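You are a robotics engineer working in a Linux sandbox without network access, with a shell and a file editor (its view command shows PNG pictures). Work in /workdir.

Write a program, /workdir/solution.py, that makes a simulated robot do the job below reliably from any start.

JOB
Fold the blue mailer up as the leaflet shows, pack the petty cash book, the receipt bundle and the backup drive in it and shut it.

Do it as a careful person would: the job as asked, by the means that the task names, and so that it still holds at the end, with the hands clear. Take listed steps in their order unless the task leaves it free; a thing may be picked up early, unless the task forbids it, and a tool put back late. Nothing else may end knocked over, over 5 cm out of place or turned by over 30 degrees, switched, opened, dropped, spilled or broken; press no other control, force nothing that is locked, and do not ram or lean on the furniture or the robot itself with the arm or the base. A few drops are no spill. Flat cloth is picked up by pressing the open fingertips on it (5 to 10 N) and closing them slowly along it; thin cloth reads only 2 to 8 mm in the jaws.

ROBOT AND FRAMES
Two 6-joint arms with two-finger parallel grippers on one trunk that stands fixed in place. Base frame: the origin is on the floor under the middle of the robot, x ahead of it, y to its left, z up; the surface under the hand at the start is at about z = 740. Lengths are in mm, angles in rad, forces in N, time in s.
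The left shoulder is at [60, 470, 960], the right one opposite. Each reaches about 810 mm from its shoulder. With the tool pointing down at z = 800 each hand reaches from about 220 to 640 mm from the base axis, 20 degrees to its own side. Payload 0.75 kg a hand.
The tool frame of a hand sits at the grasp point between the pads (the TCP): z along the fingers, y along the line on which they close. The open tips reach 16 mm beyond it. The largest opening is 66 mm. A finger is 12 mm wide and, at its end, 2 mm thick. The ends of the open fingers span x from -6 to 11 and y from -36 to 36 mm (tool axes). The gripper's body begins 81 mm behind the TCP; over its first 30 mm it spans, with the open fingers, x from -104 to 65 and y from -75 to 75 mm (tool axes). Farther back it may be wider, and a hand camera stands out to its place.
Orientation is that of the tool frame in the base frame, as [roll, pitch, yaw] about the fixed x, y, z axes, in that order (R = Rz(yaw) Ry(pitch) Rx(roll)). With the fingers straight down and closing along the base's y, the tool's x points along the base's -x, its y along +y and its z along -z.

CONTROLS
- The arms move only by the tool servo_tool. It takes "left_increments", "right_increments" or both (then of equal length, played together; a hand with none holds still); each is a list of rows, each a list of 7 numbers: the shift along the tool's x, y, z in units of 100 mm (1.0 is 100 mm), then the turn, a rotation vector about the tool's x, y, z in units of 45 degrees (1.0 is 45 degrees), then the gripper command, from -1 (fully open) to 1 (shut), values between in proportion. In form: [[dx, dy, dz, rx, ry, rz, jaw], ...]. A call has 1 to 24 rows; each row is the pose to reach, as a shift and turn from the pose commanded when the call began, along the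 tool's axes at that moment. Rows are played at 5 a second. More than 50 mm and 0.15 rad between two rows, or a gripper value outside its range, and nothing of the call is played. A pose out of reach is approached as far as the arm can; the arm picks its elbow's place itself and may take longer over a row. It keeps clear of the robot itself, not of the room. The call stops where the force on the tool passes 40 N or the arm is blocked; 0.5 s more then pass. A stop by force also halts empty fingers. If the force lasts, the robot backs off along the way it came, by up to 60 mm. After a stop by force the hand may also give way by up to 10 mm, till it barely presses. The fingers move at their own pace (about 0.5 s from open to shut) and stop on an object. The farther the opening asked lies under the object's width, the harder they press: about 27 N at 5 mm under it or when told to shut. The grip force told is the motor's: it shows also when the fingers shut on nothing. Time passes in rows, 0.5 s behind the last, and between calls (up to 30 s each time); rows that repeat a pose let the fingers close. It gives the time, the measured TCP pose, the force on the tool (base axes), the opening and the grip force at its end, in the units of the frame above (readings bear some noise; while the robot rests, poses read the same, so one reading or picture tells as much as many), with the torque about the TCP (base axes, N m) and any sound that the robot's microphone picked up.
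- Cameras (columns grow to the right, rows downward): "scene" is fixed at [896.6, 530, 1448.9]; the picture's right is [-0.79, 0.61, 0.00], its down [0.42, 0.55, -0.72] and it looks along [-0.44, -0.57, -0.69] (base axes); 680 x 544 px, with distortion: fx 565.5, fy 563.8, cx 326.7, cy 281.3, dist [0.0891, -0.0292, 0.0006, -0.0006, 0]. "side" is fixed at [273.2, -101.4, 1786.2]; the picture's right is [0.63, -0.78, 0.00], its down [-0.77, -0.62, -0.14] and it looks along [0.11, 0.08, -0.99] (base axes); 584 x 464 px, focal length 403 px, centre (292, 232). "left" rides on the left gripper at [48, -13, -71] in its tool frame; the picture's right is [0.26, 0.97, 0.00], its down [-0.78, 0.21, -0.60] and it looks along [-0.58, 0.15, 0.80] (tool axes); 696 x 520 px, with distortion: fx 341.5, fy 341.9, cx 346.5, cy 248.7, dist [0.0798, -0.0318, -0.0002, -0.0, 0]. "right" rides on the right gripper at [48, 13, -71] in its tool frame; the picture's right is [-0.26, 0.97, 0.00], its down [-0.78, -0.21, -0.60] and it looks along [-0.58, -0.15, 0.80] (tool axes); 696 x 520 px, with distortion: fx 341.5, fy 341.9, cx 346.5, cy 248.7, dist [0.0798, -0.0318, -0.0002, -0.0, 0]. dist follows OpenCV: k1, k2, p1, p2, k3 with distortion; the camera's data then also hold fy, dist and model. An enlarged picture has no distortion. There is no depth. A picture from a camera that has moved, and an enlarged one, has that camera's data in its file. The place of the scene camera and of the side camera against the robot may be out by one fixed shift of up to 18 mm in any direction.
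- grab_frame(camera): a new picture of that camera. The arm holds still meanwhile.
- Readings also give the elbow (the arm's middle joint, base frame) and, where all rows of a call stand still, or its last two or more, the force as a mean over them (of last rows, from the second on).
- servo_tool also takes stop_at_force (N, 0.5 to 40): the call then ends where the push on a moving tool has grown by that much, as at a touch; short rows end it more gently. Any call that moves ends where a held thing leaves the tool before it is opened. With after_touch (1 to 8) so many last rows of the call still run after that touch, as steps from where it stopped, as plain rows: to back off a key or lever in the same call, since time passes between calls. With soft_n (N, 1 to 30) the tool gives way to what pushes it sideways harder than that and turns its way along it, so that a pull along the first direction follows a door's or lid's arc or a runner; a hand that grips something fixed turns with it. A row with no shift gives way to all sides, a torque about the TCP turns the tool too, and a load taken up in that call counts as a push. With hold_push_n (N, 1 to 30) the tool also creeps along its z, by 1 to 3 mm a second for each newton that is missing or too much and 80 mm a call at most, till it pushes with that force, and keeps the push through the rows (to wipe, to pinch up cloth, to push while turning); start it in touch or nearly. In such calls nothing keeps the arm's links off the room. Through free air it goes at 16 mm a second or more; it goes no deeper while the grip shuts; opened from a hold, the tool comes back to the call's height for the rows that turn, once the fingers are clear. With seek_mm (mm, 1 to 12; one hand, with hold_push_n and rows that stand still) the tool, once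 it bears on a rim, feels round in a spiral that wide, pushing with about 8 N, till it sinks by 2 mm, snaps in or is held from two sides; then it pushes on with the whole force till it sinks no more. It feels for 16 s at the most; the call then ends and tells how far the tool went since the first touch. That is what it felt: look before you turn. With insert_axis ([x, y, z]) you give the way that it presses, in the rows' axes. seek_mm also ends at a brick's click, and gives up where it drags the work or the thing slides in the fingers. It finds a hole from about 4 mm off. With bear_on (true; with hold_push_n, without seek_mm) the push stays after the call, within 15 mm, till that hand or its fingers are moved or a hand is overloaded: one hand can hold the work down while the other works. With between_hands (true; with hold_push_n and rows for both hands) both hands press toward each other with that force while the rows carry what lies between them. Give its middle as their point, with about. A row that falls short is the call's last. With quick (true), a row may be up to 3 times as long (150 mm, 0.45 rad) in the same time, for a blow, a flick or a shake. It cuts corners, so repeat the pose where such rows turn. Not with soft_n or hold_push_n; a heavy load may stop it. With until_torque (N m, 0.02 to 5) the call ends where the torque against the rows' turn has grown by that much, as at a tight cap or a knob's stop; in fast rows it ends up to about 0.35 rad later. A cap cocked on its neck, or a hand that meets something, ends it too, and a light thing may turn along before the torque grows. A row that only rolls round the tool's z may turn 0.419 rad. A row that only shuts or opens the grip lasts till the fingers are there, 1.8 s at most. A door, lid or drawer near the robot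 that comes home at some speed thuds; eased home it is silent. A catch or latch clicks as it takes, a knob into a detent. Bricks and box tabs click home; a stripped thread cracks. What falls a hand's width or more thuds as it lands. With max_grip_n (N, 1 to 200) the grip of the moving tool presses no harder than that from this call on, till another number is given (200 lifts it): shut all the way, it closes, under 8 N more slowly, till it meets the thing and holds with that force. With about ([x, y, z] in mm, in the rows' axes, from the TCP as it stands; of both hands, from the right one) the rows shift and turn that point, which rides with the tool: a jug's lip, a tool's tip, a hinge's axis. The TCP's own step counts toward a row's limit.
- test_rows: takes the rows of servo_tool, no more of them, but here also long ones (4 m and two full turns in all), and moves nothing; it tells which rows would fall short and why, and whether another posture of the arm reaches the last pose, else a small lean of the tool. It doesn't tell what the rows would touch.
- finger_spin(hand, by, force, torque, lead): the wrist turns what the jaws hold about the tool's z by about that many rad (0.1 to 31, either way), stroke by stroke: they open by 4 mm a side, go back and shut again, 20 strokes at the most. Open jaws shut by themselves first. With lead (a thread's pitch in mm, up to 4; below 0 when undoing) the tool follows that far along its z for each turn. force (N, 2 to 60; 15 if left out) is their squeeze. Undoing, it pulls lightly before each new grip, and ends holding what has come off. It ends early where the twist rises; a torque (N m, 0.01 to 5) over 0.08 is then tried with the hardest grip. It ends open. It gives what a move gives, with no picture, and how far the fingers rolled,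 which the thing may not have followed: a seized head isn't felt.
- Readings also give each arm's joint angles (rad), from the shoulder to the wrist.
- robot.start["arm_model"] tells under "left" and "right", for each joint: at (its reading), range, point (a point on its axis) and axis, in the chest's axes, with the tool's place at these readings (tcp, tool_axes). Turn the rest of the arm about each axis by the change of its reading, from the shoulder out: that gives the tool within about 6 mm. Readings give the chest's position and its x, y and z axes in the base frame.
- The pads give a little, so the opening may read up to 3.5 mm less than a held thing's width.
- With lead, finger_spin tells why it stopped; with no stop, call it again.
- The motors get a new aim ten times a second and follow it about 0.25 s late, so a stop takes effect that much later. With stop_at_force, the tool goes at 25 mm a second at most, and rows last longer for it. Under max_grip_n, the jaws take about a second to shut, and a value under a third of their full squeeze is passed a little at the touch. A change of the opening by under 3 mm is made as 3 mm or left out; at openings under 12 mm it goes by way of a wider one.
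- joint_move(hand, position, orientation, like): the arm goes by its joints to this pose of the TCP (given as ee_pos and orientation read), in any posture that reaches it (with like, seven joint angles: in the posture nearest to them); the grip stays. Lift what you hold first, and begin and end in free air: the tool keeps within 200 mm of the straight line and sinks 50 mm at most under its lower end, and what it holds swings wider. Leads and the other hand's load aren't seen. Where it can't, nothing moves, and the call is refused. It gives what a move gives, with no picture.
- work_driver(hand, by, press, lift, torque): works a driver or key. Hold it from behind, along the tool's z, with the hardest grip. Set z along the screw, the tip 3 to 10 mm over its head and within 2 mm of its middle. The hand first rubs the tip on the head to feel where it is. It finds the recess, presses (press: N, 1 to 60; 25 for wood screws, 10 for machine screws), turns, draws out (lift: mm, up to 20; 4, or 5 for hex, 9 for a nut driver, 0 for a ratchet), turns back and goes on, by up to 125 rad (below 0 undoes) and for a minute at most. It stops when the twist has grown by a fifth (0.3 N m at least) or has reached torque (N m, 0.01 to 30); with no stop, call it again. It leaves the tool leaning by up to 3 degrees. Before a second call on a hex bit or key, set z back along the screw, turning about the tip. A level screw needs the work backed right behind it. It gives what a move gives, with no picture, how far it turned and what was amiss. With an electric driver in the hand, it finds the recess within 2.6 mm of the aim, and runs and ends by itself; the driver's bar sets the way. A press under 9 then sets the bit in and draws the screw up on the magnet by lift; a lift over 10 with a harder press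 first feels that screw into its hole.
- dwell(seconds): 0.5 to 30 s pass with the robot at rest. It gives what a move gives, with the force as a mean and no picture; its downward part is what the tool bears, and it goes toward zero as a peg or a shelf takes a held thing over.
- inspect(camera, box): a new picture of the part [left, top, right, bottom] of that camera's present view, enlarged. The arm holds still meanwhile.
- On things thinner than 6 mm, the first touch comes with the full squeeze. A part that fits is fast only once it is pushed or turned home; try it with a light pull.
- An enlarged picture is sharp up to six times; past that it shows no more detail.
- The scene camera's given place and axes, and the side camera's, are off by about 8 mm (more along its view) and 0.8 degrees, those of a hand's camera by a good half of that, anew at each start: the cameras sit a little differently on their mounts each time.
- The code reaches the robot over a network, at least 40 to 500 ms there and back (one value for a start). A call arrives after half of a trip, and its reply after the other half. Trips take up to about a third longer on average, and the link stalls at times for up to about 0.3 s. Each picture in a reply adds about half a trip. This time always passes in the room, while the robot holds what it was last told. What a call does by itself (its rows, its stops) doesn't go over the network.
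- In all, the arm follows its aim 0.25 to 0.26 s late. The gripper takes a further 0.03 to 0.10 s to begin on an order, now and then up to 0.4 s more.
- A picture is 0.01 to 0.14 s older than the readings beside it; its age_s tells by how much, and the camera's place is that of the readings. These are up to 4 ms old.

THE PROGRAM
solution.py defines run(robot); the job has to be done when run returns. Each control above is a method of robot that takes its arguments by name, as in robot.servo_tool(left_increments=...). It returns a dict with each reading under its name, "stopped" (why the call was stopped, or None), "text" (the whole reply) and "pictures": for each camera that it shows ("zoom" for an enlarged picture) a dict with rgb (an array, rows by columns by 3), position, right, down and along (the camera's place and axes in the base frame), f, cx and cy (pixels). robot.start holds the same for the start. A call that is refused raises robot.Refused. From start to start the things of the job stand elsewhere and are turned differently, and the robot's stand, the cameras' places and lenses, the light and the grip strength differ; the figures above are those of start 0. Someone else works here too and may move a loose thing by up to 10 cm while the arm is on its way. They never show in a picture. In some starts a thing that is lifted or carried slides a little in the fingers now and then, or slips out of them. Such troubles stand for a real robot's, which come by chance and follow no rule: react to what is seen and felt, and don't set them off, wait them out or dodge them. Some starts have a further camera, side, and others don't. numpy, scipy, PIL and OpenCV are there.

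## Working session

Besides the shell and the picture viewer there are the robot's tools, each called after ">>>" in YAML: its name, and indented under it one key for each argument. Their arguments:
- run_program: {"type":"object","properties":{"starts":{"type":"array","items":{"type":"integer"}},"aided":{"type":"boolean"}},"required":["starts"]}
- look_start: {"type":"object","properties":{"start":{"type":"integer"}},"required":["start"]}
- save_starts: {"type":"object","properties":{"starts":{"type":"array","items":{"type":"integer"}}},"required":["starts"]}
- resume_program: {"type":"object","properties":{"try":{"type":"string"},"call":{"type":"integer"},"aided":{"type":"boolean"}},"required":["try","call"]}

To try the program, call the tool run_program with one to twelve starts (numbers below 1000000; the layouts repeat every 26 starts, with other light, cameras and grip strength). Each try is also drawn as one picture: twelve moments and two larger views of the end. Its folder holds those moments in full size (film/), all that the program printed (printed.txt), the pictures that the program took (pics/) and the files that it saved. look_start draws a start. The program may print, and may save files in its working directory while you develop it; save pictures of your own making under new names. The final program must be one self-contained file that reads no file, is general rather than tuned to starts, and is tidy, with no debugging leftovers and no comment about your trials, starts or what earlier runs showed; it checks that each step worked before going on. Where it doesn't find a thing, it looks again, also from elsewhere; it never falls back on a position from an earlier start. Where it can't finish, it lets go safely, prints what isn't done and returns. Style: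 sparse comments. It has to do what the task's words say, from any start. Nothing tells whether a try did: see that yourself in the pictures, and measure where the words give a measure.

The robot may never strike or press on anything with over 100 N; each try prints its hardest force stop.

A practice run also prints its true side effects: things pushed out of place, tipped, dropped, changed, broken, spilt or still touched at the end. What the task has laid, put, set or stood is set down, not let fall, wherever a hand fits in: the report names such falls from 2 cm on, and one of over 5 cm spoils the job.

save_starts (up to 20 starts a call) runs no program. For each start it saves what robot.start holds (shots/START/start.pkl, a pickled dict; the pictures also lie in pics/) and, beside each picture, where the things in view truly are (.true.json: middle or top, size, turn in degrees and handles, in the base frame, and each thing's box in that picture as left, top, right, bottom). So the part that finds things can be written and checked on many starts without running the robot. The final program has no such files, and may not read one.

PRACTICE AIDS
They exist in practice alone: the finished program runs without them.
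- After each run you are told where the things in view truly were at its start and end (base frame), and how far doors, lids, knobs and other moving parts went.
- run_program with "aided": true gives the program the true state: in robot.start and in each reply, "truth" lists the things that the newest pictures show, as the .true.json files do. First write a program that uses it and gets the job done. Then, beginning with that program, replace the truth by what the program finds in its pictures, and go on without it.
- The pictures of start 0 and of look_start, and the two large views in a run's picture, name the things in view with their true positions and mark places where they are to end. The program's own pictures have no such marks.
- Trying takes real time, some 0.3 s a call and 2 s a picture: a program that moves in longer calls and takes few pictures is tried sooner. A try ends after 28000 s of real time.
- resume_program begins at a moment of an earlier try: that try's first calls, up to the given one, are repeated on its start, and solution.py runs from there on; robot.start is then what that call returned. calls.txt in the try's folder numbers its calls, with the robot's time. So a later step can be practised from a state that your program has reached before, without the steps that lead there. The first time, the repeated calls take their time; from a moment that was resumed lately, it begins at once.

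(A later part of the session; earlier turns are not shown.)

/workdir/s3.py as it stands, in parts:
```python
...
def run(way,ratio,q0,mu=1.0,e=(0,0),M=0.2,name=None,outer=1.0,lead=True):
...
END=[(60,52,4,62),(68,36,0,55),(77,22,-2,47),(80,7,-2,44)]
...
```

View /workdir/tmp/m.png

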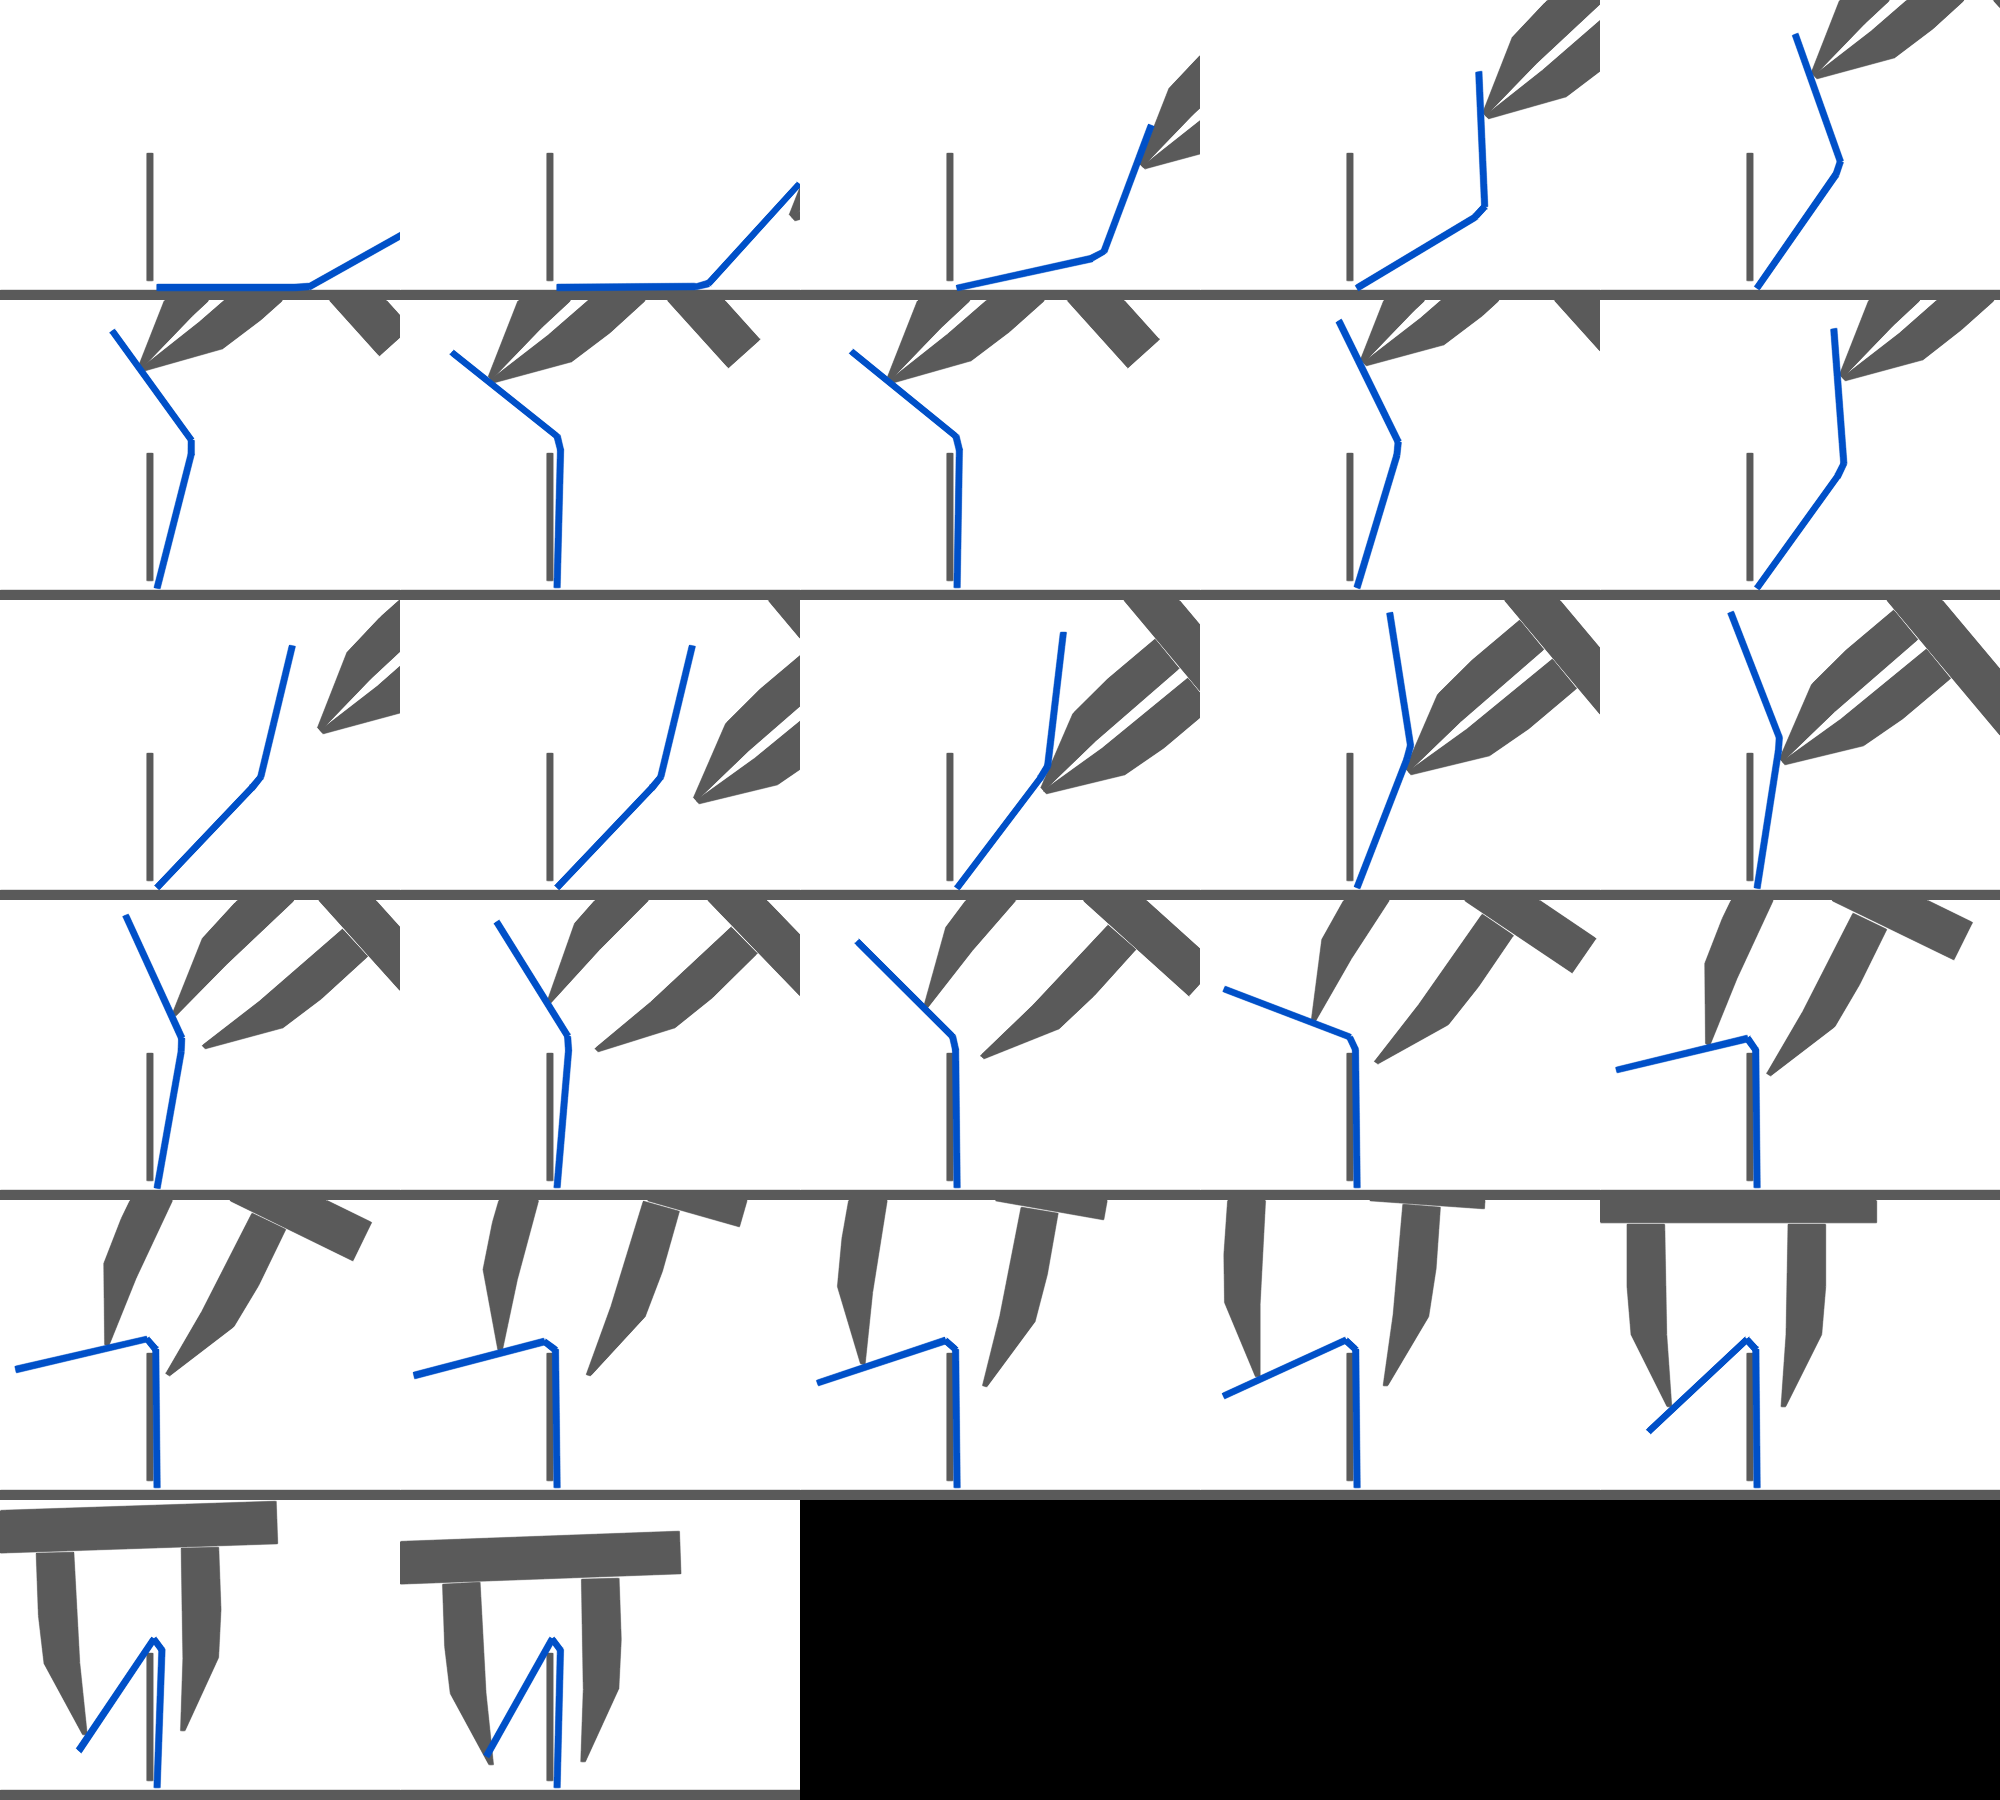

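```bash
cd /workdir; for d in runs/050_start*; do echo "## $d"; grep -E "roll \[|pinched \[|rocked|pressed \[|rolling a side|TROUBLE rolling" $d/trace.txt | cut -c1-190 | head -14; done | head -120
```

```text
## runs/050_start11
> rolling a side wall in 0
724   roll [397 6 5.6] earFR=90 outerR=89 topR=98 innerR=62 |r p[-24 -99  11] m[-2  3  3] F[1 3 4] w44 #44
730   pinched [398 8 5.8] topR=67 innerR=113 |r p[ -22 -103   14] m[-1  2 -1] F[ 7 11 -4] w9 #45
733   rocked [398 7 5.6] earBR=90 topR=76 innerR=104 |r p[ -24 -104   13] m[-2  1  5] F[-10 -12  13] w9 #46
743   pressed [398 7 5.6] topR=87 innerR=92 |r p[  -6 -102   74] m[-1  1  1] F[11 11 21] w0 ~heard: click, click #47
> rolling a side wall in 0
897   roll [397 5 5.3] outerL=90 topL=14 innerL=139 |l p[-21  98  12] m[ 1 -4  4] F[ 2 -3  4] w45 #58
904   pinched [396 5 5.5] topL=58 innerL=122 |l p[-23 106  14] m[-1  1 -1] F[ 6 -8 -5] w8 ^row 4 (left hand): the held thing left the tool; the comman #59
908   rocked [398 3 4.5] topL=61 innerL=119 |l p[-19 106  14] m[3 1 6] F[-5 13  1] w9 #60
917   pressed [398 3 4.5] outerL=49 topL=34 innerL=86 |l p[ -6 105  74] m[-2  2  1] F[ 6 -6 15] w0 #61
> rolling a side wall in 1
TROUBLE rolling a side wall in stopped in row 3 (left hand): the force on the tool passed its limit at 40 N (the readings are from after the stop); the commanded pose is now the mea attempt:
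> rolling a side wall in 2
TROUBLE rolling a side wall in stopped in row 7 (left hand): the force on the tool passed its limit at 41 N (the readings are from after the stop); the commanded pose is now the mea attempt:
## runs/050_start12
> rolling a side wall in 0
658   roll [419 8 4.8] front=84 earBR=90 earFR=90 outerR=89 topR=90 innerR=68 |r p[-23 -98  11] m[-1  4  3] F[1 2 4] w44 #44
662   pinched [420 8 5.2] topR=68 innerR=112 |r p[ -22 -106   13] m[ 0 -1 -2] F[ 7  7 -4] w9 #45
665   rocked [419 8 5.0] topR=78 innerR=102 |r p[ -23 -107   12] m[-1 -2  4] F[-11 -14  11] w9 #46
673   pressed [419 8 4.8] topR=84 innerR=96 |r p[  -6 -102   73] m[-1  1  0] F[ 7  7 17] w0 ~heard: click, click #47
> rolling a side wall in 0
810   roll [419 6 4.4] earBL=90 earFL=90 outerL=90 topL=22 innerL=136 |l p[-23 100  10] m[-1 -3  2] F[ 1 -3  3] w44 #58
815   pinched [419 5 4.2] topL=58 innerL=122 |l p[-23 104  13] m[-1 -1 -2] F[ 7 -9 -4] w8 #59
818   rocked [419 5 4.2] topL=61 innerL=119 |l p[-23 104  13] m[-1 -1  5] F[-10  13  10] w9 #60
825   pressed [419 5 4.2] earFL=86 outerL=49 topL=33 innerL=86 |l p[ -5 102  73] m[ 0 -1  0] F[  8 -10  28] w0 #61
> rolling a side wall in 1
TROUBLE rolling a side wall in stopped in row 8 (left hand): the force on the tool passed its limit at 50 N (the readings are from after the stop); the commanded pose is now the mea attempt:
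> rolling a side wall in 2
TROUBLE rolling a side wall in stopped in row 4 (left hand): the force on the tool passed its limit at 40 N (the readings are from after the stop); the commanded pose is now the mea attempt:
## runs/050_start14
## runs/050_start16
> rolling a side wall in 0
610   roll [404 8 2.1] earBR=90 earFR=90 outerR=90 topR=98 innerR=62 |r p[ -22 -100   10] m[0 2 2] F[1 3 4] w44 #42
614   pinched [405 10 2.2] topR=68 innerR=112 |r p[ -22 -104   14] m[ 0  1 -1] F[ 7  9 -3] w8 #43
617   rocked [404 10 2.1] topR=77 innerR=104 |r p[ -22 -104   13] m[0 1 5] F[ -8 -10  11] w9 #44
624   pressed [404 10 2.1] wingR=1 topR=92 innerR=88 |r p[  -5 -103   74] m[0 0 1] F[ 9  8 24] w0 ~heard: click, click #45
> rolling a side wall in 0
TROUBLE rolling a side wall in flattening a wing did not succeed attempt:1529 see_to:1827 see_to:1160
> rolling a side wall in 1
TROUBLE rolling a side wall in flattening a wing did not succeed attempt:1529 see_to:1827 see_to:1160
> rolling a side wall in 2
## runs/050_start18
> rolling a side wall in 0
778   roll [410 6 7.7] earBR=90 earFR=90 outerR=89 topR=96 innerR=64 |r p[ -22 -100   10] m[0 2 3] F[1 3 4] w44 #42
784   pinched [410 7 8.0] topR=68 innerR=112 |r p[ -21 -105   15] m[1 0 0] F[ 5  7 -3] w8 #43
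789   rocked [410 7 8.0] topR=77 innerR=103 |r p[ -21 -106   14] m[ 1 -1  6] F[-10 -12  12] w9 #44
800   pressed [410 7 7.9] front=88 wingR=1 topR=95 innerR=85 |r p[  -5 -103   73] m[1 0 0] F[11 10 22] w0 ~heard: click, click #45
> rolling a side wall in 0
962   roll [410 6 8.0] earBL=90 earFL=90 outerL=89 topL=98 innerL=61 |l p[-22 100  10] m[ 0 -2  2] F[ 2 -1  4] w44 #56
968   pinched [410 5 7.8] topL=70 innerL=110 |l p[-22 106  14] m[ 0  1 -1] F[ 4 -5  0] w9 #57
973   rocked [410 5 7.8] topL=80 innerL=101 |l p[-22 106  13] m[0 1 5] F[-11  15  14] w9 ~heard: click, click #58
983   pressed [410 5 7.8] topL=95 innerL=85 |l p[ -6 103  73] m[-1  0  0] F[ 8 -8 24] w0 #59
1174   wings pinched [409 1 8.3] wingL=158 wingR=157 |l p[ 60  53 147] m[ 0  0 -3] F[-4  3  1] w22 |r p[ 60 -54 148] m[ 1 -1 -1] F[-5 -3  1] w23 #73
1273   pressed [409 1 8.3]  |l p[-66   5  68] m[ 0  0 -2] F[ 3 -3 15] w65 #82
## runs/050_start19
## runs/050_start26
## runs/050_start29
## runs/050_start34
## runs/050_start39
> rolling a side wall in 0
762   roll [404 7 2.8] earBR=90 earFR=90 outerR=90 topR=99 innerR=61 |r p[ -22 -100   10] m[0 2 3] F[1 3 4] w44 #48
767   pinched [405 9 2.8] topR=68 innerR=112 |r p[ -21 -104   16] m[1 1 1] F[ 7 11 -2] w9 #49
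771   rocked [404 9 2.6] topR=78 innerR=103 |r p[ -22 -104   16] m[0 1 8] F[ -9 -11  12] w9 #50
779   pressed [404 9 2.7] wingR=1 topR=94 innerR=85 |r p[  -5 -103   74] m[0 0 1] F[ 9 12 25] w0 ~heard: click, click #51
> rolling a side wall in 0
TROUBLE rolling a side wall in flattening a wing did not succeed attempt:1529 see_to:1827 see_to:1160
> rolling a side wall in 1
TROUBLE rolling a side wall in folding an ear did not succeed attempt:1525 fold_ears:1461 see_to:1827
> rolling a side wall in 2
## runs/050_start41
## runs/050_start43
> rolling a side wall in 0
619   roll [407 -8 2.2] earBR=90 outerR=89 topR=98 innerR=59 |r p[-21 -99  10] m[1 3 3] F[0 2 4] w46 #44
623   pinched [408 -8 2.2] topR=69 innerR=111 |r p[ -20 -107   15] m[ 2 -2  0] F[ 6  8 -4] w9 #45
625   rocked [407 -8 2.1] earFR=90 topR=80 innerR=101 |r p[ -21 -107   14] m[ 1 -2  6] F[-11 -15  15] w9 ~heard: click, click #46
632   pressed [407 -8 2.1] wingR=1 topR=88 innerR=92 |r p[  -5 -103   72] m[ 0  0 -1] F[ 9  8 18] w0 #47
> rolling a side wall in 0
TROUBLE rolling a side wall in flattening a wing did not succeed attempt:1529 see_to:1827 see_to:1160
> rolling a side wall in 1
TROUBLE rolling a side wall in flattening a wing did not succeed attempt:1529 see_to:1827 see_to:1160
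> rolling a side wall in 2
```

```bash
cd /workdir; cat > s6.py <<'E'
from s3 import *
from multiprocessing import Pool
import sys
HEAD=[(178,45,50,0),(150,50,50,0),(130,62,50,0)]
def way(x):
    x=np.reshape(x,(-1,4)); return HEAD+[tuple(p) for p in x[:-2]]+[4]+[tuple(p) for p in x[-2:]]+END
X0=np.array([(116,68,50,0),(112,88,48,16),(100,89,46,30),(92,82,42,36),(89,69,34,38),(87,57,26,36),(86,46,20,36),(76,50,14,48),(62,54,8,60)],float)
A,B=(46,5,25),(49,34,86)
SC=[(1.4,A,1.0,(0,0)),(1.4,A,0.8,(0,3)),(1.4,A,1.1,(0,-3)),(1.3,A,1.0,(-3,2)),(1.3,A,1.0,(3,-2)),(0.8,A,1.0,(0,-3)),(1.3,B,1.0,(0,0)),(1.3,B,1.0,(2,-3)),(1.3,B,1.0,(-2,3))]
def one(a): return run(way(a[0]),*a[1],lead=False)
if __name__=='__main__':
    print(run(way(X0),1.4,A,name='tmp/m.png',lead=False))
    with Pool(2) as p:
        for s,r in zip(SC,p.map(one,[(X0,s) for s in SC])): print(s,r)
E
time python3 s6.py
```

```text
[150.  50.  50.   0.] [53.  5. 25.] lag [ 2. -0.] F 2.1
[130.  62.  50.   0.] [69.  5. 25.] lag [ 4. -2.] F 3.1
[116.  68.  50.   0.] [81.  5. 25.] lag [ 5. -4.] F 3.7
[112.  88.  48.  16.] [82.  7. 27.] lag [ 4. -3.] F 3.0
[100.  89.  46.  30.] [90.  8. 27.] lag [ 3. -2.] F 2.6
[92. 82. 42. 36.] [91. 16. 35.] lag [6. 2.] F 9.4
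[89. 69. 34. 38.] [91. 39. 40.] lag [ 3. 10.] F 15.6
[87. 57. 26. 36.] [91. 70. 39.] lag [ 2. 12.] F 17.4
[86. 46. 20. 36.] [91. 76. 53.] lag [-4. 12.] F 11.3
[86. 46. 20. 36.] [91. 43. 91.] lag [-5. 10.] F 8.5
[76. 50. 14. 48.] [91. 42. 80.] lag [-3.  8.] F 7.2
[62. 54.  8. 60.] [91. 42. 71.] lag [-1.  5.] F 5.5
[60. 52.  4. 62.] [91. 42. 72.] lag [-1.  5.] F 5.3
[68. 36.  0. 55.] [91. 42. 91.] lag [-2.  6.] F 5.1
[77. 22. -2. 47.] [ 88.  42. 107.] lag [-4.  6.] F 4.9
[80.  7. -2. 44.] [ 87.  39. 104.] lag [-4.  5.] F 3.9
(array([91, 43, 91]), array([ 87,  39, 104]), 18)
(1.4, (46, 5, 25), 1.0, (0, 0)) (array([91, 43, 91]), array([ 87,  39, 104]), 18)
(1.4, (46, 5, 25), 0.8, (0, 3)) (array([86, 32, 99]), array([ 89,  30, 122]), 14)
(1.4, (46, 5, 25), 1.1, (0, -3)) (array([91, 44, 94]), array([85, 42, 94]), 22)
(1.3, (46, 5, 25), 1.0, (-3, 2)) (array([91, 69, 58]), array([ 88,  49, 100]), 15)
(1.3, (46, 5, 25), 1.0, (3, -2)) (array([90, 83, 51]), array([88, 56, 99]), 20)
(0.8, (46, 5, 25), 1.0, (0, -3)) (array([90, 97, 36]), array([90, 99, 58]), 16)
(1.3, (49, 34, 86), 1.0, (0, 0)) (array([86, 43, 96]), array([ 88,  47, 106]), 25)
(1.3, (49, 34, 86), 1.0, (2, -3)) (array([78, 34, 86]), array([91, 36, 89]), 41)
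(1.3, (49, 34, 86), 1.0, (-2, 3)) (array([91, 43, 86]), array([91, 68, 85]), 55)
real	0m7.022s
user	0m11.364s
sys	0m0.098s
```

```bash
cd /workdir; cat > s7.py <<'E'
from s3 import *
import sys,pickle
HEAD=[(150,48,50,0),(130,60,50,0),(116,66,50,0)]
TG=[(48,16),(46,30),(42,36),(34,38),(26,36),(22,36),(16,46)]
def way(x):
    p=[(*a,*b) for a,b in zip(np.reshape(x,(-1,2)),TG)]; return HEAD+p[:-1]+[3.5]+p[-1:]+[(64,54,8,60)]+END
X0=np.array([(112,87),(101,87),(94,80),(92,68),(92,56),(94,47),(78,52)],float).ravel()
A=(46,5,25)
SC=[(1.35,A,1.0,(0,0)),(1.3,A,0.8,(1,3)),(1.3,A,1.1,(-1,-3)),(1.3,A,0.9,(-3,1)),(1.3,A,0.9,(3,-1)),(0.8,A,1.0,(0,-2))]
def cost(x):
    R=[run(way(x),*s,lead=False) for s in SC]
    return np.mean([max(0,92-h[1])+3*max(0,f-23)+2*max(0,abs(q[1]+q[2]-157)-5) for h,q,f in R]),R
if __name__=='__main__':
    rng=np.random.default_rng(0); x=X0.copy(); best,R=cost(x); print(best,R,flush=True); sg=2.5
    for it in range(330):
        y=x+rng.normal(size=len(x))*sg*(rng.random(len(x))<0.4); c,r=cost(y)
        if c<best: x,best,R=y,c,r; print(it,round(best,1),x.round().astype(int).tolist(),[(h.tolist(),q.tolist(),f) for h,q,f in R],flush=True)
E
nohup python3 s7.py > tmp/s7.txt 2>&1 &
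cat dry.py corner.py; cat src/d_err.py | sed -n 1,109p
```

```text
import os; os.environ['OPENBLAS_NUM_THREADS']='1'
from dev import *
from scipy.spatial import ConvexHull
import inspect as insp
NAMES=['fA','fB','rail','d405','bridge','cam','neck','upper','fore','fore2','wrist']
def plate2(o):
    g=np.stack(np.meshgrid(np.arange(o[:,0].min(),o[:,0].max(),12),np.arange(o[:,1].min(),o[:,1].max(),12)),-1).reshape(-1,2)
    g=g[inside(o,g)]; return np.vstack([np.c_[g,np.zeros(len(g))],rim_samples(o,5)[0]])
PL2={n:plate2(p[3]) for n,p in PANELS.items()}
EQ=lambda H: np.unique(ConvexHull(H).equations.round(5),axis=0)
def dense(H): return np.linspace(H[:,None],H[None],5).reshape(-1,3)
def gap(A,B):
    if np.linalg.norm(A.mean(0)-B.mean(0))>260: return 99
    f=lambda A,B:(dense(B)@(e:=EQ(A))[:,:3].T+e[:,3]).max(1).min()
    return min(f(A,B),f(B,A))
class Fake:
    def __init__(s):
        s.cmd={h:rest_pose(SIDE[h]) for h in HANDS}; s.w={h:66. for h in HANDS}; s.t=0; s.n=0; s.job=None; s.q={h:solve_arm(SIDE[h],s.cmd[h]) for h in HANDS}
        s.start={**s.reply(),'pictures':{}}; s.on=True
    def reply(s):
        r={'stopped':None,'text':'','time':s.t}
        for h in HANDS:
            T=s.cmd[h]; r.update({h+'_ee_pos':T[:3,3],h+'_orientation':Rotation.from_matrix(T[:3,:3]).as_euler('xyz'),h+'_joint angles':np.insert(s.q[h]*joint_signs(SIDE[h]),2,0),h+'_force':[0,0,0],h+'_gripper_width':max(s.w[h],1.8)})
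        return r
    def dwell(s,seconds): s.t+=seconds+0.6; s.n+=1; return s.reply()
    def joint_move(s,hand,position,orientation,like):
        s.cmd[hand]=frame(Rotation.from_euler('xyz',orientation).as_matrix(),position); s.q[hand]=solve_arm(SIDE[hand],s.cmd[hand]); s.t+=2.5; return s.reply()
    def servo_tool(s,**k):
        T0=dict(s.cmd); hs=[h for h in HANDS if h+'_increments' in k]; n=len(k[hs[0]+'_increments']); s.t+=0.75+0.2*n; s.n+=1; worst={}
        def rec(key,d,lim):
            if d<lim: worst[key]=min(worst.get(key,99),round(d))
        j=s.job
        if s.on and j.place is not None:
            F=panel_frames(on_table(*j.place),j.angles); P=[(m,apply(F[m],PL2[m])) for m in PANELS]; allP=np.vstack([p for m,p in P]); lab=sum([[m]*len(p) for m,p in P],[])
        for i in range(n):
            for h in hs:
                r=np.array(k[h+'_increments'][i]); s.cmd[h]=T0[h]@frame(rot(r[3:6]*np.pi/4),r[:3]*100); s.w[h]=33*(1-r[6]); s.q[h]=solve_arm(SIDE[h],s.cmd[h],s.q[h])
            if not s.on or (n-1-i)%2: continue
            HH={h:arm_hulls(SIDE[h],s.q[h],s.w[h]) for h in HANDS}
            for h in hs:
                q=s.q[h]; m=np.degrees(np.minimum(q-Q_LOW,Q_HIGH-q)); rec(f'{h[0]}.j{m.argmin()}',m.min(),9); rec(h[0]+'.sing',np.degrees(q[4]),14)
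                for nm,H in zip(NAMES,HH[h]):
                    if nm=='upper': continue
                    lo=H[H[:,2]<885]
                    if len(lo): rec(f'{h[0]}.{nm}-BEAM',lo[:,0].min()-195,3)
                    if nm not in('fA','fB'): rec(f'{h[0]}.{nm}-TABLE',H[:,2].min()-TABLE,14)
                    if j.place is not None and nm!='fore':
                        e=EQ(H); d=(allP@e[:,:3].T+e[:,3]).max(1); a=d.argmin()
                        if nm in('fA','fB'):
                            if 'swing' in [f.function for f in insp.stack(0)[:6]]: rec(f'{h[0]}.f-{lab[a]}',d[a]-1.4,8)
                        else: rec(f'{h[0]}.{nm}-{lab[a]}',d[a]-1.4,8)
            if np.linalg.norm(s.cmd['left'][:3,3]-s.cmd['right'][:3,3])<330:
                for na,A in zip(NAMES,HH['left']):
                    for nb,B in zip(NAMES,HH['right']):
                        if 'upper' not in(na,nb): rec(f'HH {na}-{nb}',gap(A,B),18)
        if worst:
            st=[f'{f.function}:{f.lineno}' for f in insp.stack(0) if f.filename.endswith(('h_job.py','g_cal.py'))]
            print(f'{s.t:.0f}',' '.join(st[:2]),' '.join(f'{k}={v}' for k,v in worst.items()))
        return s.reply()
import builtins
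import dev
dev.slack=lambda s,q:(np.zeros(6),np.zeros(6))
dev.STIFFNESS=STIFFNESS*1e6
class Dry(Job):
    force=None
    def observe(s):
        for k in s.doubts:
            if k=='wingL' and s.angles[k]==6: s.angles[k]=11
            if k=='outerL' or k=='outerR': s.rig.clicks=2
            if k[:4]=='earB' and s.angles[k]>80: s.angles['back']=80
        s.doubts={}
        if s.force: s.stand_by(*[k for k in (1,-1) if k not in s.holding],vantage=s.force)
    def drag(s,paths,force,step):
        loc=insp.stack(0)[1].frame.f_locals; Job.drag(s,paths,force,step)
        for n in loc.get('names',[]): s.items[n]=vec(*loc['spots'][n][1],s.items[n][2])
    def locate(s,names):
        for n in range(3): s.look_out(HANDS,n)
        return []
    def carries(s,h): return True
    def note(s,*a): pass
    def mark(s,*a): pass
Fake.Refused=ZeroDivisionError
if __name__=='__main__':
    n=int(sys.argv[1]); o={}
    for f in glob.glob(f'shots/{n}/pics/*.true.json'):
        for t in json.load(open(f))['things']: o[t['name']]=t
    f=Fake(); j=f.job=Dry(f); b=o['blue mailer']; j.place=vec(*b['centre'][:2],b['yaw']+90)
    j.items={k:vec(*o[k]['centre'][:2],o[k]['yaw']+90) for k in THINGS}
    dev.calibrate=lambda rig:j.place; dev.find_item=lambda name,*a:(1,j.items[name]); j.rig.look=lambda c:None
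    want=[int(a) for a in sys.argv[2].split(',')] if len(sys.argv)>2 else range(10); force=sys.argv[3] if len(sys.argv)>3 else None
    for i,(name,step) in enumerate(j.steps()):
        f.on=i in want
        if f.on: print('==',i,name,round(f.t),f.n)
        if i==1: j.observe=lambda:(Dry.observe(j),setattr(j,'force',force))
        step()
        if i==max(want): break
    print('time',f.t,f.n)
import sys,itertools,traceback,collections
from dry import *
import dry,dev
def run(place,stage,angles=None):
    f=Fake(); f.on=len(sys.argv)>3; j=f.job=Dry(f); j.place=vec(*place); j.items={k:vec(300,440,90) for k in THINGS}
    dev.find_item=lambda name,*a:(1,j.items[name]); j.rig.look=lambda c:None
    worst={}
    orig=j.rig.solve
    def solve(h,T,near):
        q=solve_arm(SIDE[h],T,near)
        st=[x for x in insp.stack(0) if x.filename.endswith('h_job.py')]
        key=' '.join(f'{x.function}:{x.lineno}' for x in st[:2])
        if q is None: worst[(key,'reach')]=-1; raise Failed('short '+key)
        m=np.degrees(np.minimum(q-Q_LOW,Q_HIGH-q))
        if m.min()<7: k=(key,f'{h[0]}j{m.argmin()}'); worst[k]=min(worst.get(k,99),round(m.min(),1))
        return q
    j.rig.solve=solve
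    j.shift_blank=lambda *a:None
    on=f.on; f.on=False; j.stand_by(1,-1); f.on=on
    if stage==1: j.see_to('b',lambda:j.angles['back']>38,j.start_back_wall,(7.5,))
    else:
        j.angles.update(back=52,wingL=16)
        for name,step in j.steps()[1:]: step()
    return worst
if __name__=='__main__':
    stage=int(sys.argv[1]); P,L=(FIRST_PLACE,eval(sys.argv[2])) if stage==1 else (WORK_PLACE,eval(sys.argv[2]))
    allw={}
    for c in [(0,0,0)]+list(itertools.product((-.6,.6),repeat=3))+[tuple(k*e) for e in np.eye(3,dtype=int).tolist() for e in [np.array(e)] for k in(1,-1)]:
        if len(sys.argv)>3: print('CORNER',c)
        try: w=run(P+np.multiply(c,L),stage)
        except Failed as e: print(c,e); continue
        for k,v in w.items(): allw.setdefault(k,{})[c]=v
    for k,v in allw.items(): print(k,'nominal',v.get((0,0,0)),'worst',min(v.values()),min(v,key=v.get))


# ---------------------------------------------------------------- the arms' shape and errors

MOUNT = {1: frame(rot(np.radians([-31.17, -23.97, 72.43])), (48.21, -12.69, -70.83)),
         -1: frame(rot(np.radians([-25.70, -33.37, 100.79])), (48.21, 12.69, -70.83))}
TIP = vec(3.3, 0, 16.3)


def block(xs, ys, zs):
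    return np.array([(x, y, z) for x in xs for y in ys for z in zs], float)


FINGER = np.vstack([block((-2, 8.5), (0, 2), (16.3,)), block((-18.5, 16), (2.5, 20), (-20,)),
                    block((-28, 27), (3.5, 25), (-44,)), block((-22, 24), (3.5, 25), (-75,))])
BODY = [block((-22, 28), (-75, 75), (-97, -76)), block((-104, -55), (-23, 23), (-135, -88)),
        block((-55, -20), (-15, 15), (-130, -98)), block((42, 65), (-23, 23), (-92, -70)),
        block((-30, 30), (-30, 30), (-140, -97))]
LIMBS = [(1, block((-25, 75), (-30, 30), (0, 325))), (2, block((-25, 205), (-28, 28), (-25, 25))),
         (3, block((0, 120), (-35, 35), (-25, 25))), (4, block((-20, 70), (-32, 32), (-22, 58)))]


def arm_hulls(s, q, width):
    """Convex pieces that cover an arm: the two fingers, the gripper's body, the links."""
    F = links(s, q)
    fingers = [(FINGER + Y * width / 2) * vec(1, k, 1) for k in (1, -1)]
    return [apply(F[-1], P) for P in fingers + BODY] + [apply(F[i], P) for i, P in LIMBS]


def hide(view, hulls, margin):
    mask = np.zeros(view.hidden.shape, np.uint8)
    for P in hulls:
        P = np.linspace(P[:, None], P[None], 7).reshape(-1, 3)
        P = P[apply(inv(view.pose), P)[:, 2] > 8]
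        if len(P) > 2:
            cv2.fillConvexPoly(mask, cv2.convexHull(view.project(P).astype(np.int32)), 1)
    view.hidden = cv2.dilate(mask, np.ones((2 * margin + 1,) * 2, np.uint8)).astype(np.float32)


def camera_pose(s, q, error):
    """True pose of a hand's camera; `error` holds six joint offsets (degrees) and the mount's nudge."""
    return links(s, q + np.radians(error[:6]))[-1] @ MOUNT[s] @ nudge(error[6:])


def colour_masks(rgb):
    red, blue = rgb[..., 0], rgb[..., 2]
    return (blue > 1.3 * red + 6) & (blue > 65) & (rgb[..., 1] > red), (blue < 1.2 * red) & (red > 80)


def search_blank(views):
    """Rough x, y and yaw of the flat blank, by laying its shape over what the pictures show of the table."""
    cell = 4.0
    xs, ys = np.arange(-150, 950, cell), np.arange(-700, 700, cell)
    grid = np.stack([*np.meshgrid(xs, ys, indexing='ij'), np.full((len(xs), len(ys)), TABLE + CARD)], -1)
    votes = np.zeros(grid.shape[:2], np.float32)
    for view in views:
        px = view.project(grid)
        blue, bare = colour_masks(sample(view.rgb, px))
        votes += (blue * 1.0 - bare) * view.shows(px) * (sample(view.hidden, px) < 0.5) * (grid[..., 0] > 195)
    span = np.arange(-88, 89) * cell
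    local = np.stack(np.meshgrid(span, span, indexing='ij'), -1).reshape(-1, 2)
    shape = on_blank(local).reshape(len(span), -1).astype(np.float32)
    best = (-np.inf,)
    for yaw in range(-90, 91, 2):
        turned = cv2.warpAffine(shape, cv2.getRotationMatrix2D((88, 88), yaw, 1), shape.shape)
        score = cv2.matchTemplate(votes, turned, cv2.TM_CCORR)
        i, j = np.unravel_index(score.argmax(), score.shape)
        best = max(best, (score[i, j] / shape.sum(), xs[i + 88], ys[j + 88], yaw))
    return vec(*best[1:]) if best[0] > 0.3 else None


def sight_blank(view, pose, rough):
    """The camera's pose in the blank's frame with the square root of its information, or None."""
    if rough:
        blue, bare = (cv2.GaussianBlur(m * (1 - view.hidden), (0, 0), 3) for m in colour_masks(view.rgb))
        within, beyond = apply(pose, RIM - 6 * RIM_NORMALS), apply(pose, RIM + 6 * RIM_NORMALS)

        def match(T):
            a, b = view.project(within, T), view.project(beyond, T)
            return np.sum(sample(blue, a) * sample(bare, b) * view.shows(a) * view.shows(b))
        swings = np.arange(-rough, rough + 0.1)
        view.pose = max((view.pose @ nudge(vec(0, 0, 0, a, b, c)) for a in swings for b in swings for c in swings[::2]),
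                        key=match)
    for reach in (14, 10, 6, 3, 3):
        index, found, normals = rim_edges(view, pose, reach)
        if len(index) < 50:
            return None
        P, start = apply(pose, RIM[index] + Z * CARD / 2), view.pose
        fit = least_squares(lambda x: np.r_[np.sum((view.project(P, start @ nudge(x)) - found) * normals, 1), 0.02 * x],
                            np.zeros(6), loss='cauchy', f_scale=max(0.5, reach / 5))
        view.pose = start @ nudge(fit.x)
    if np.percentile(np.abs(fit.fun[:-6]), 75) > 0.7:
        return None
    spread = np.linalg.inv(fit.jac.T @ fit.jac) * 0.8 ** 2 + np.diag(vec(0.6, 0.6, 0.6, 0.12, 0.12, 0.12) ** 2)
    return inv(pose) @ view.pose, np.linalg.cholesky(np.linalg.inv(spread)).T


def adjust(sightings, place):
    """Fits the blank's place and both arms' errors to the hand cameras' sightings of the blank."""
    usual = np.tile(vec(1, 1, 1, 2.5, 2.5, 2.5, 5, 5, 5, 0.5, 0.5, 0.5), 2)

    def misfits(x):
        out = []
        for s, q, seen, weight in sightings:
            D = inv(on_table(*x[:3]) @ seen) @ camera_pose(s, q, x[3:15] if s == 1 else x[15:])
            out.append(weight @ np.r_[D[:3, 3], np.degrees(rotvec(D[:3, :3]))])
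        return np.r_[np.ravel(out), x[3:] / usual, (x[:3] - place) / 30]
    x = least_squares(misfits, np.r_[place, np.zeros(24)], loss='soft_l1', f_scale=2.0).x
    return x[:3], {'left': x[3:15], 'right': x[15:]}, np.linalg.norm(misfits(x)[:-27].reshape(-1, 6), axis=1)
```

```bash
cd /workdir; grep -hE "back held|TROUBLE folding the back|> folding the back" -A1 runs/050_start*/trace.txt | cut -c1-200 | head -70; cat tmp/s7.txt | cut -c1-400 | tail -3
```

```text
> folding the back wall 168
425 obs [412 1 -1.9]  #24
448   back held [401 3 1.8] back=142 earBL=-9 earBR=-13 |l p[ 8 84 44] m[15 -1 20] F[14  1 23] w0 #25
458 obs [398 3 2.6] back=82 earBR=-1 #26
> folding the back wall 172
479   back held [397 3 2.9] back=148 earBL=-22 earFL=-32 earBR=-28 |l p[ 9 78 45] m[17 -5 27] F[ 8  2 31] w0 #27
488 obs [395 4 3.7] back=87 earBR=-13 #28
--
642   back held [398 6 5.6] back=92 lid=7 wingR=12 |r p[ 74 -88  76] m[ 3 -4 -2] F[12  3 -6] w0 #39
656   front nudged [398 6 5.6] front=88 back=88 lid=2 |r p[-76 -51  58] m[-3 -1  0] F[-6 -6  2] w0 #40
--
792   back held [398 7 5.6] wingL=19 |l p[74 86 74] m[ 2  2 -4] F[ 9 -2 -4] w0 #50
806   front nudged [397 7 5.5] front=91 |l p[-77  50  58] m[-4 -1  0] F[-6  7  2] w0 #51
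--
> folding the back wall 168
414 obs [410 -2 -3.1]  #26
436   back held [407 -1 -2.2] back=147 earBL=-22 earFL=-22 wingL=19 earBR=-27 |l p[ 4 79 43] m[11 -5 20] F[ 7  0 25] w0 #27
447 obs [407 -1 -2.1] back=86 earBR=-12 #28 pics5
--
585   back held [417 5 3.0] TILT1 back=92 wingR=18 |r p[ 80 -97  66] m[  8 -13 -12] F[ 13  -3 -10] w0 #39
597   front nudged [419 7 4.7] back=87 |r p[-74 -52  57] m[-1 -2 -1] F[-5 -7  1] w0 #40
--
716   back held [419 8 4.9] back=91 |l p[72 85 76] m[ 1  1 -2] F[ 9 -2 -5] w0 #50
728   front nudged [419 8 4.8] front=91 |l p[-77  49  58] m[-4 -1  0] F[-6  8  1] w0 #51
--
> folding the back wall 168
423 obs [405 -1 -1.6] earFL=-20 #26
447   back held [394 0 2.1] back=142 earBL=-9 earBR=-13 |l p[10 84 44] m[16 -1 21] F[10  1 25] w0 #27
455 obs [390 1 3.4] back=78 earBR=-1 #28
> folding the back wall 172
474   back held [389 1 3.7] back=147 earBL=-21 wingL=18 earBR=-27 |l p[10 78 47] m[18 -4 28] F[11  0 30] w0 #29
483 obs [387 1 4.6] back=87 earBR=-12 #30
--
> folding the back wall 168
373 obs [409 3 -2.6] earFL=-30 #24
396   back held [404 4 -1.1] back=145 earBL=-17 wingL=17 earBR=-21 |l p[11 84 44] m[17 -1 20] F[11  0 24] w0 #25
404 obs [400 5 0.2] back=84 earBR=-9 #26
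--
538   back held [404 7 1.9] back=92 lid=6 wingR=12 |r p[ 75 -87  76] m[ 4 -3 -2] F[11  3 -5] w0 #37
550   front nudged [404 7 1.8] front=89 back=85 lid=1 |r p[-74 -50  58] m[-1  0  0] F[-6 -6  1] w0 #38
--
> folding the back wall 168
482 obs [411 0 -0.0] earFL=-27 #24
510   back held [406 1 1.6] back=145 earBL=-16 wingL=18 earBR=-21 |l p[11 84 43] m[17  0 20] F[13  0 24] w0 #25
520 obs [403 1 2.7] back=85 earBR=-9 #26
--
687   back held [409 5 6.7] TILT1 back=92 wingR=14 |r p[ 79 -98  66] m[  8 -14 -12] F[14 -3 -5] w0 #37
702   front nudged [410 6 7.3] front=85 back=86 |r p[-74 -50  58] m[-1  0  0] F[-5 -6  0] w0 #38
--
847   back held [410 7 7.8] back=91 |l p[74 85 76] m[ 3  1 -2] F[ 8 -3 -5] w0 #48
863   front nudged [410 7 7.9] front=91 |l p[-76  49  58] m[-3 -1  0] F[-8  7  2] w0 #49
--
> folding the back wall 168
545 obs [445 2 -5.1]  #32
TROUBLE folding the back wall the left arm cannot reach [601. 217. 846.] crease_back_wall:1413 push_back_wall:1400 swing:614
545   trouble [445 2 -5.1]  |l p[ 45 285 190] m[2 1 0] F[-4  0 -1] w66 |r p[ -17 -162    6] m[4 0 5] F[-3 -2 29] w0 #33
--
> folding the back wall 172
571 obs [448 5 -5.0]  #35
TROUBLE folding the back wall the left arm cannot reach [604. 220. 846.] crease_back_wall:1413 push_back_wall:1400 swing:614
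571   trouble [448 5 -5.0]  |l p[-51 284 190] m[-2  2  0] F[ 4 -1 -2] w66 |r p[ -18 -161    6] m[4 1 5] F[ 1  3 24] w0 #36
--
> folding the back wall 175
596 obs [450 6 -5.0]  #38
TROUBLE folding the back wall the left arm cannot reach [605. 222. 846.] crease_back_wall:1413 push_back_wall:1400 swing:614
596   trouble [450 6 -5.0]  |l p[-50 284 188] m[-2  1 -2] F[-1  0  1] w66 |r p[ -19 -160    6] m[4 2 5] F[-1  0 25] w0 #39
--
> folding the back wall 168
477 obs [443 -7 -7.8]  #27
TROUBLE folding the back wall the left arm cannot reach [605. 209. 846.] crease_back_wall:1413 push_back_wall:1400 swing:614
162.83333333333334 [(array([73, 17, 56]), array([ 84,  19, 110]), 13), (array([72, 18, 39]), array([79, 16, 74]), 29), (array([73, 19, 58]), array([ 86,  22, 111]), 14), (array([77, 16, 38]), array([ 85,  21, 109]), 30), (array([73, 18, 52]), array([79, 18, 64]), 16), (array([73, 38, 36]), array([80, 35, 57]), 22)]
```

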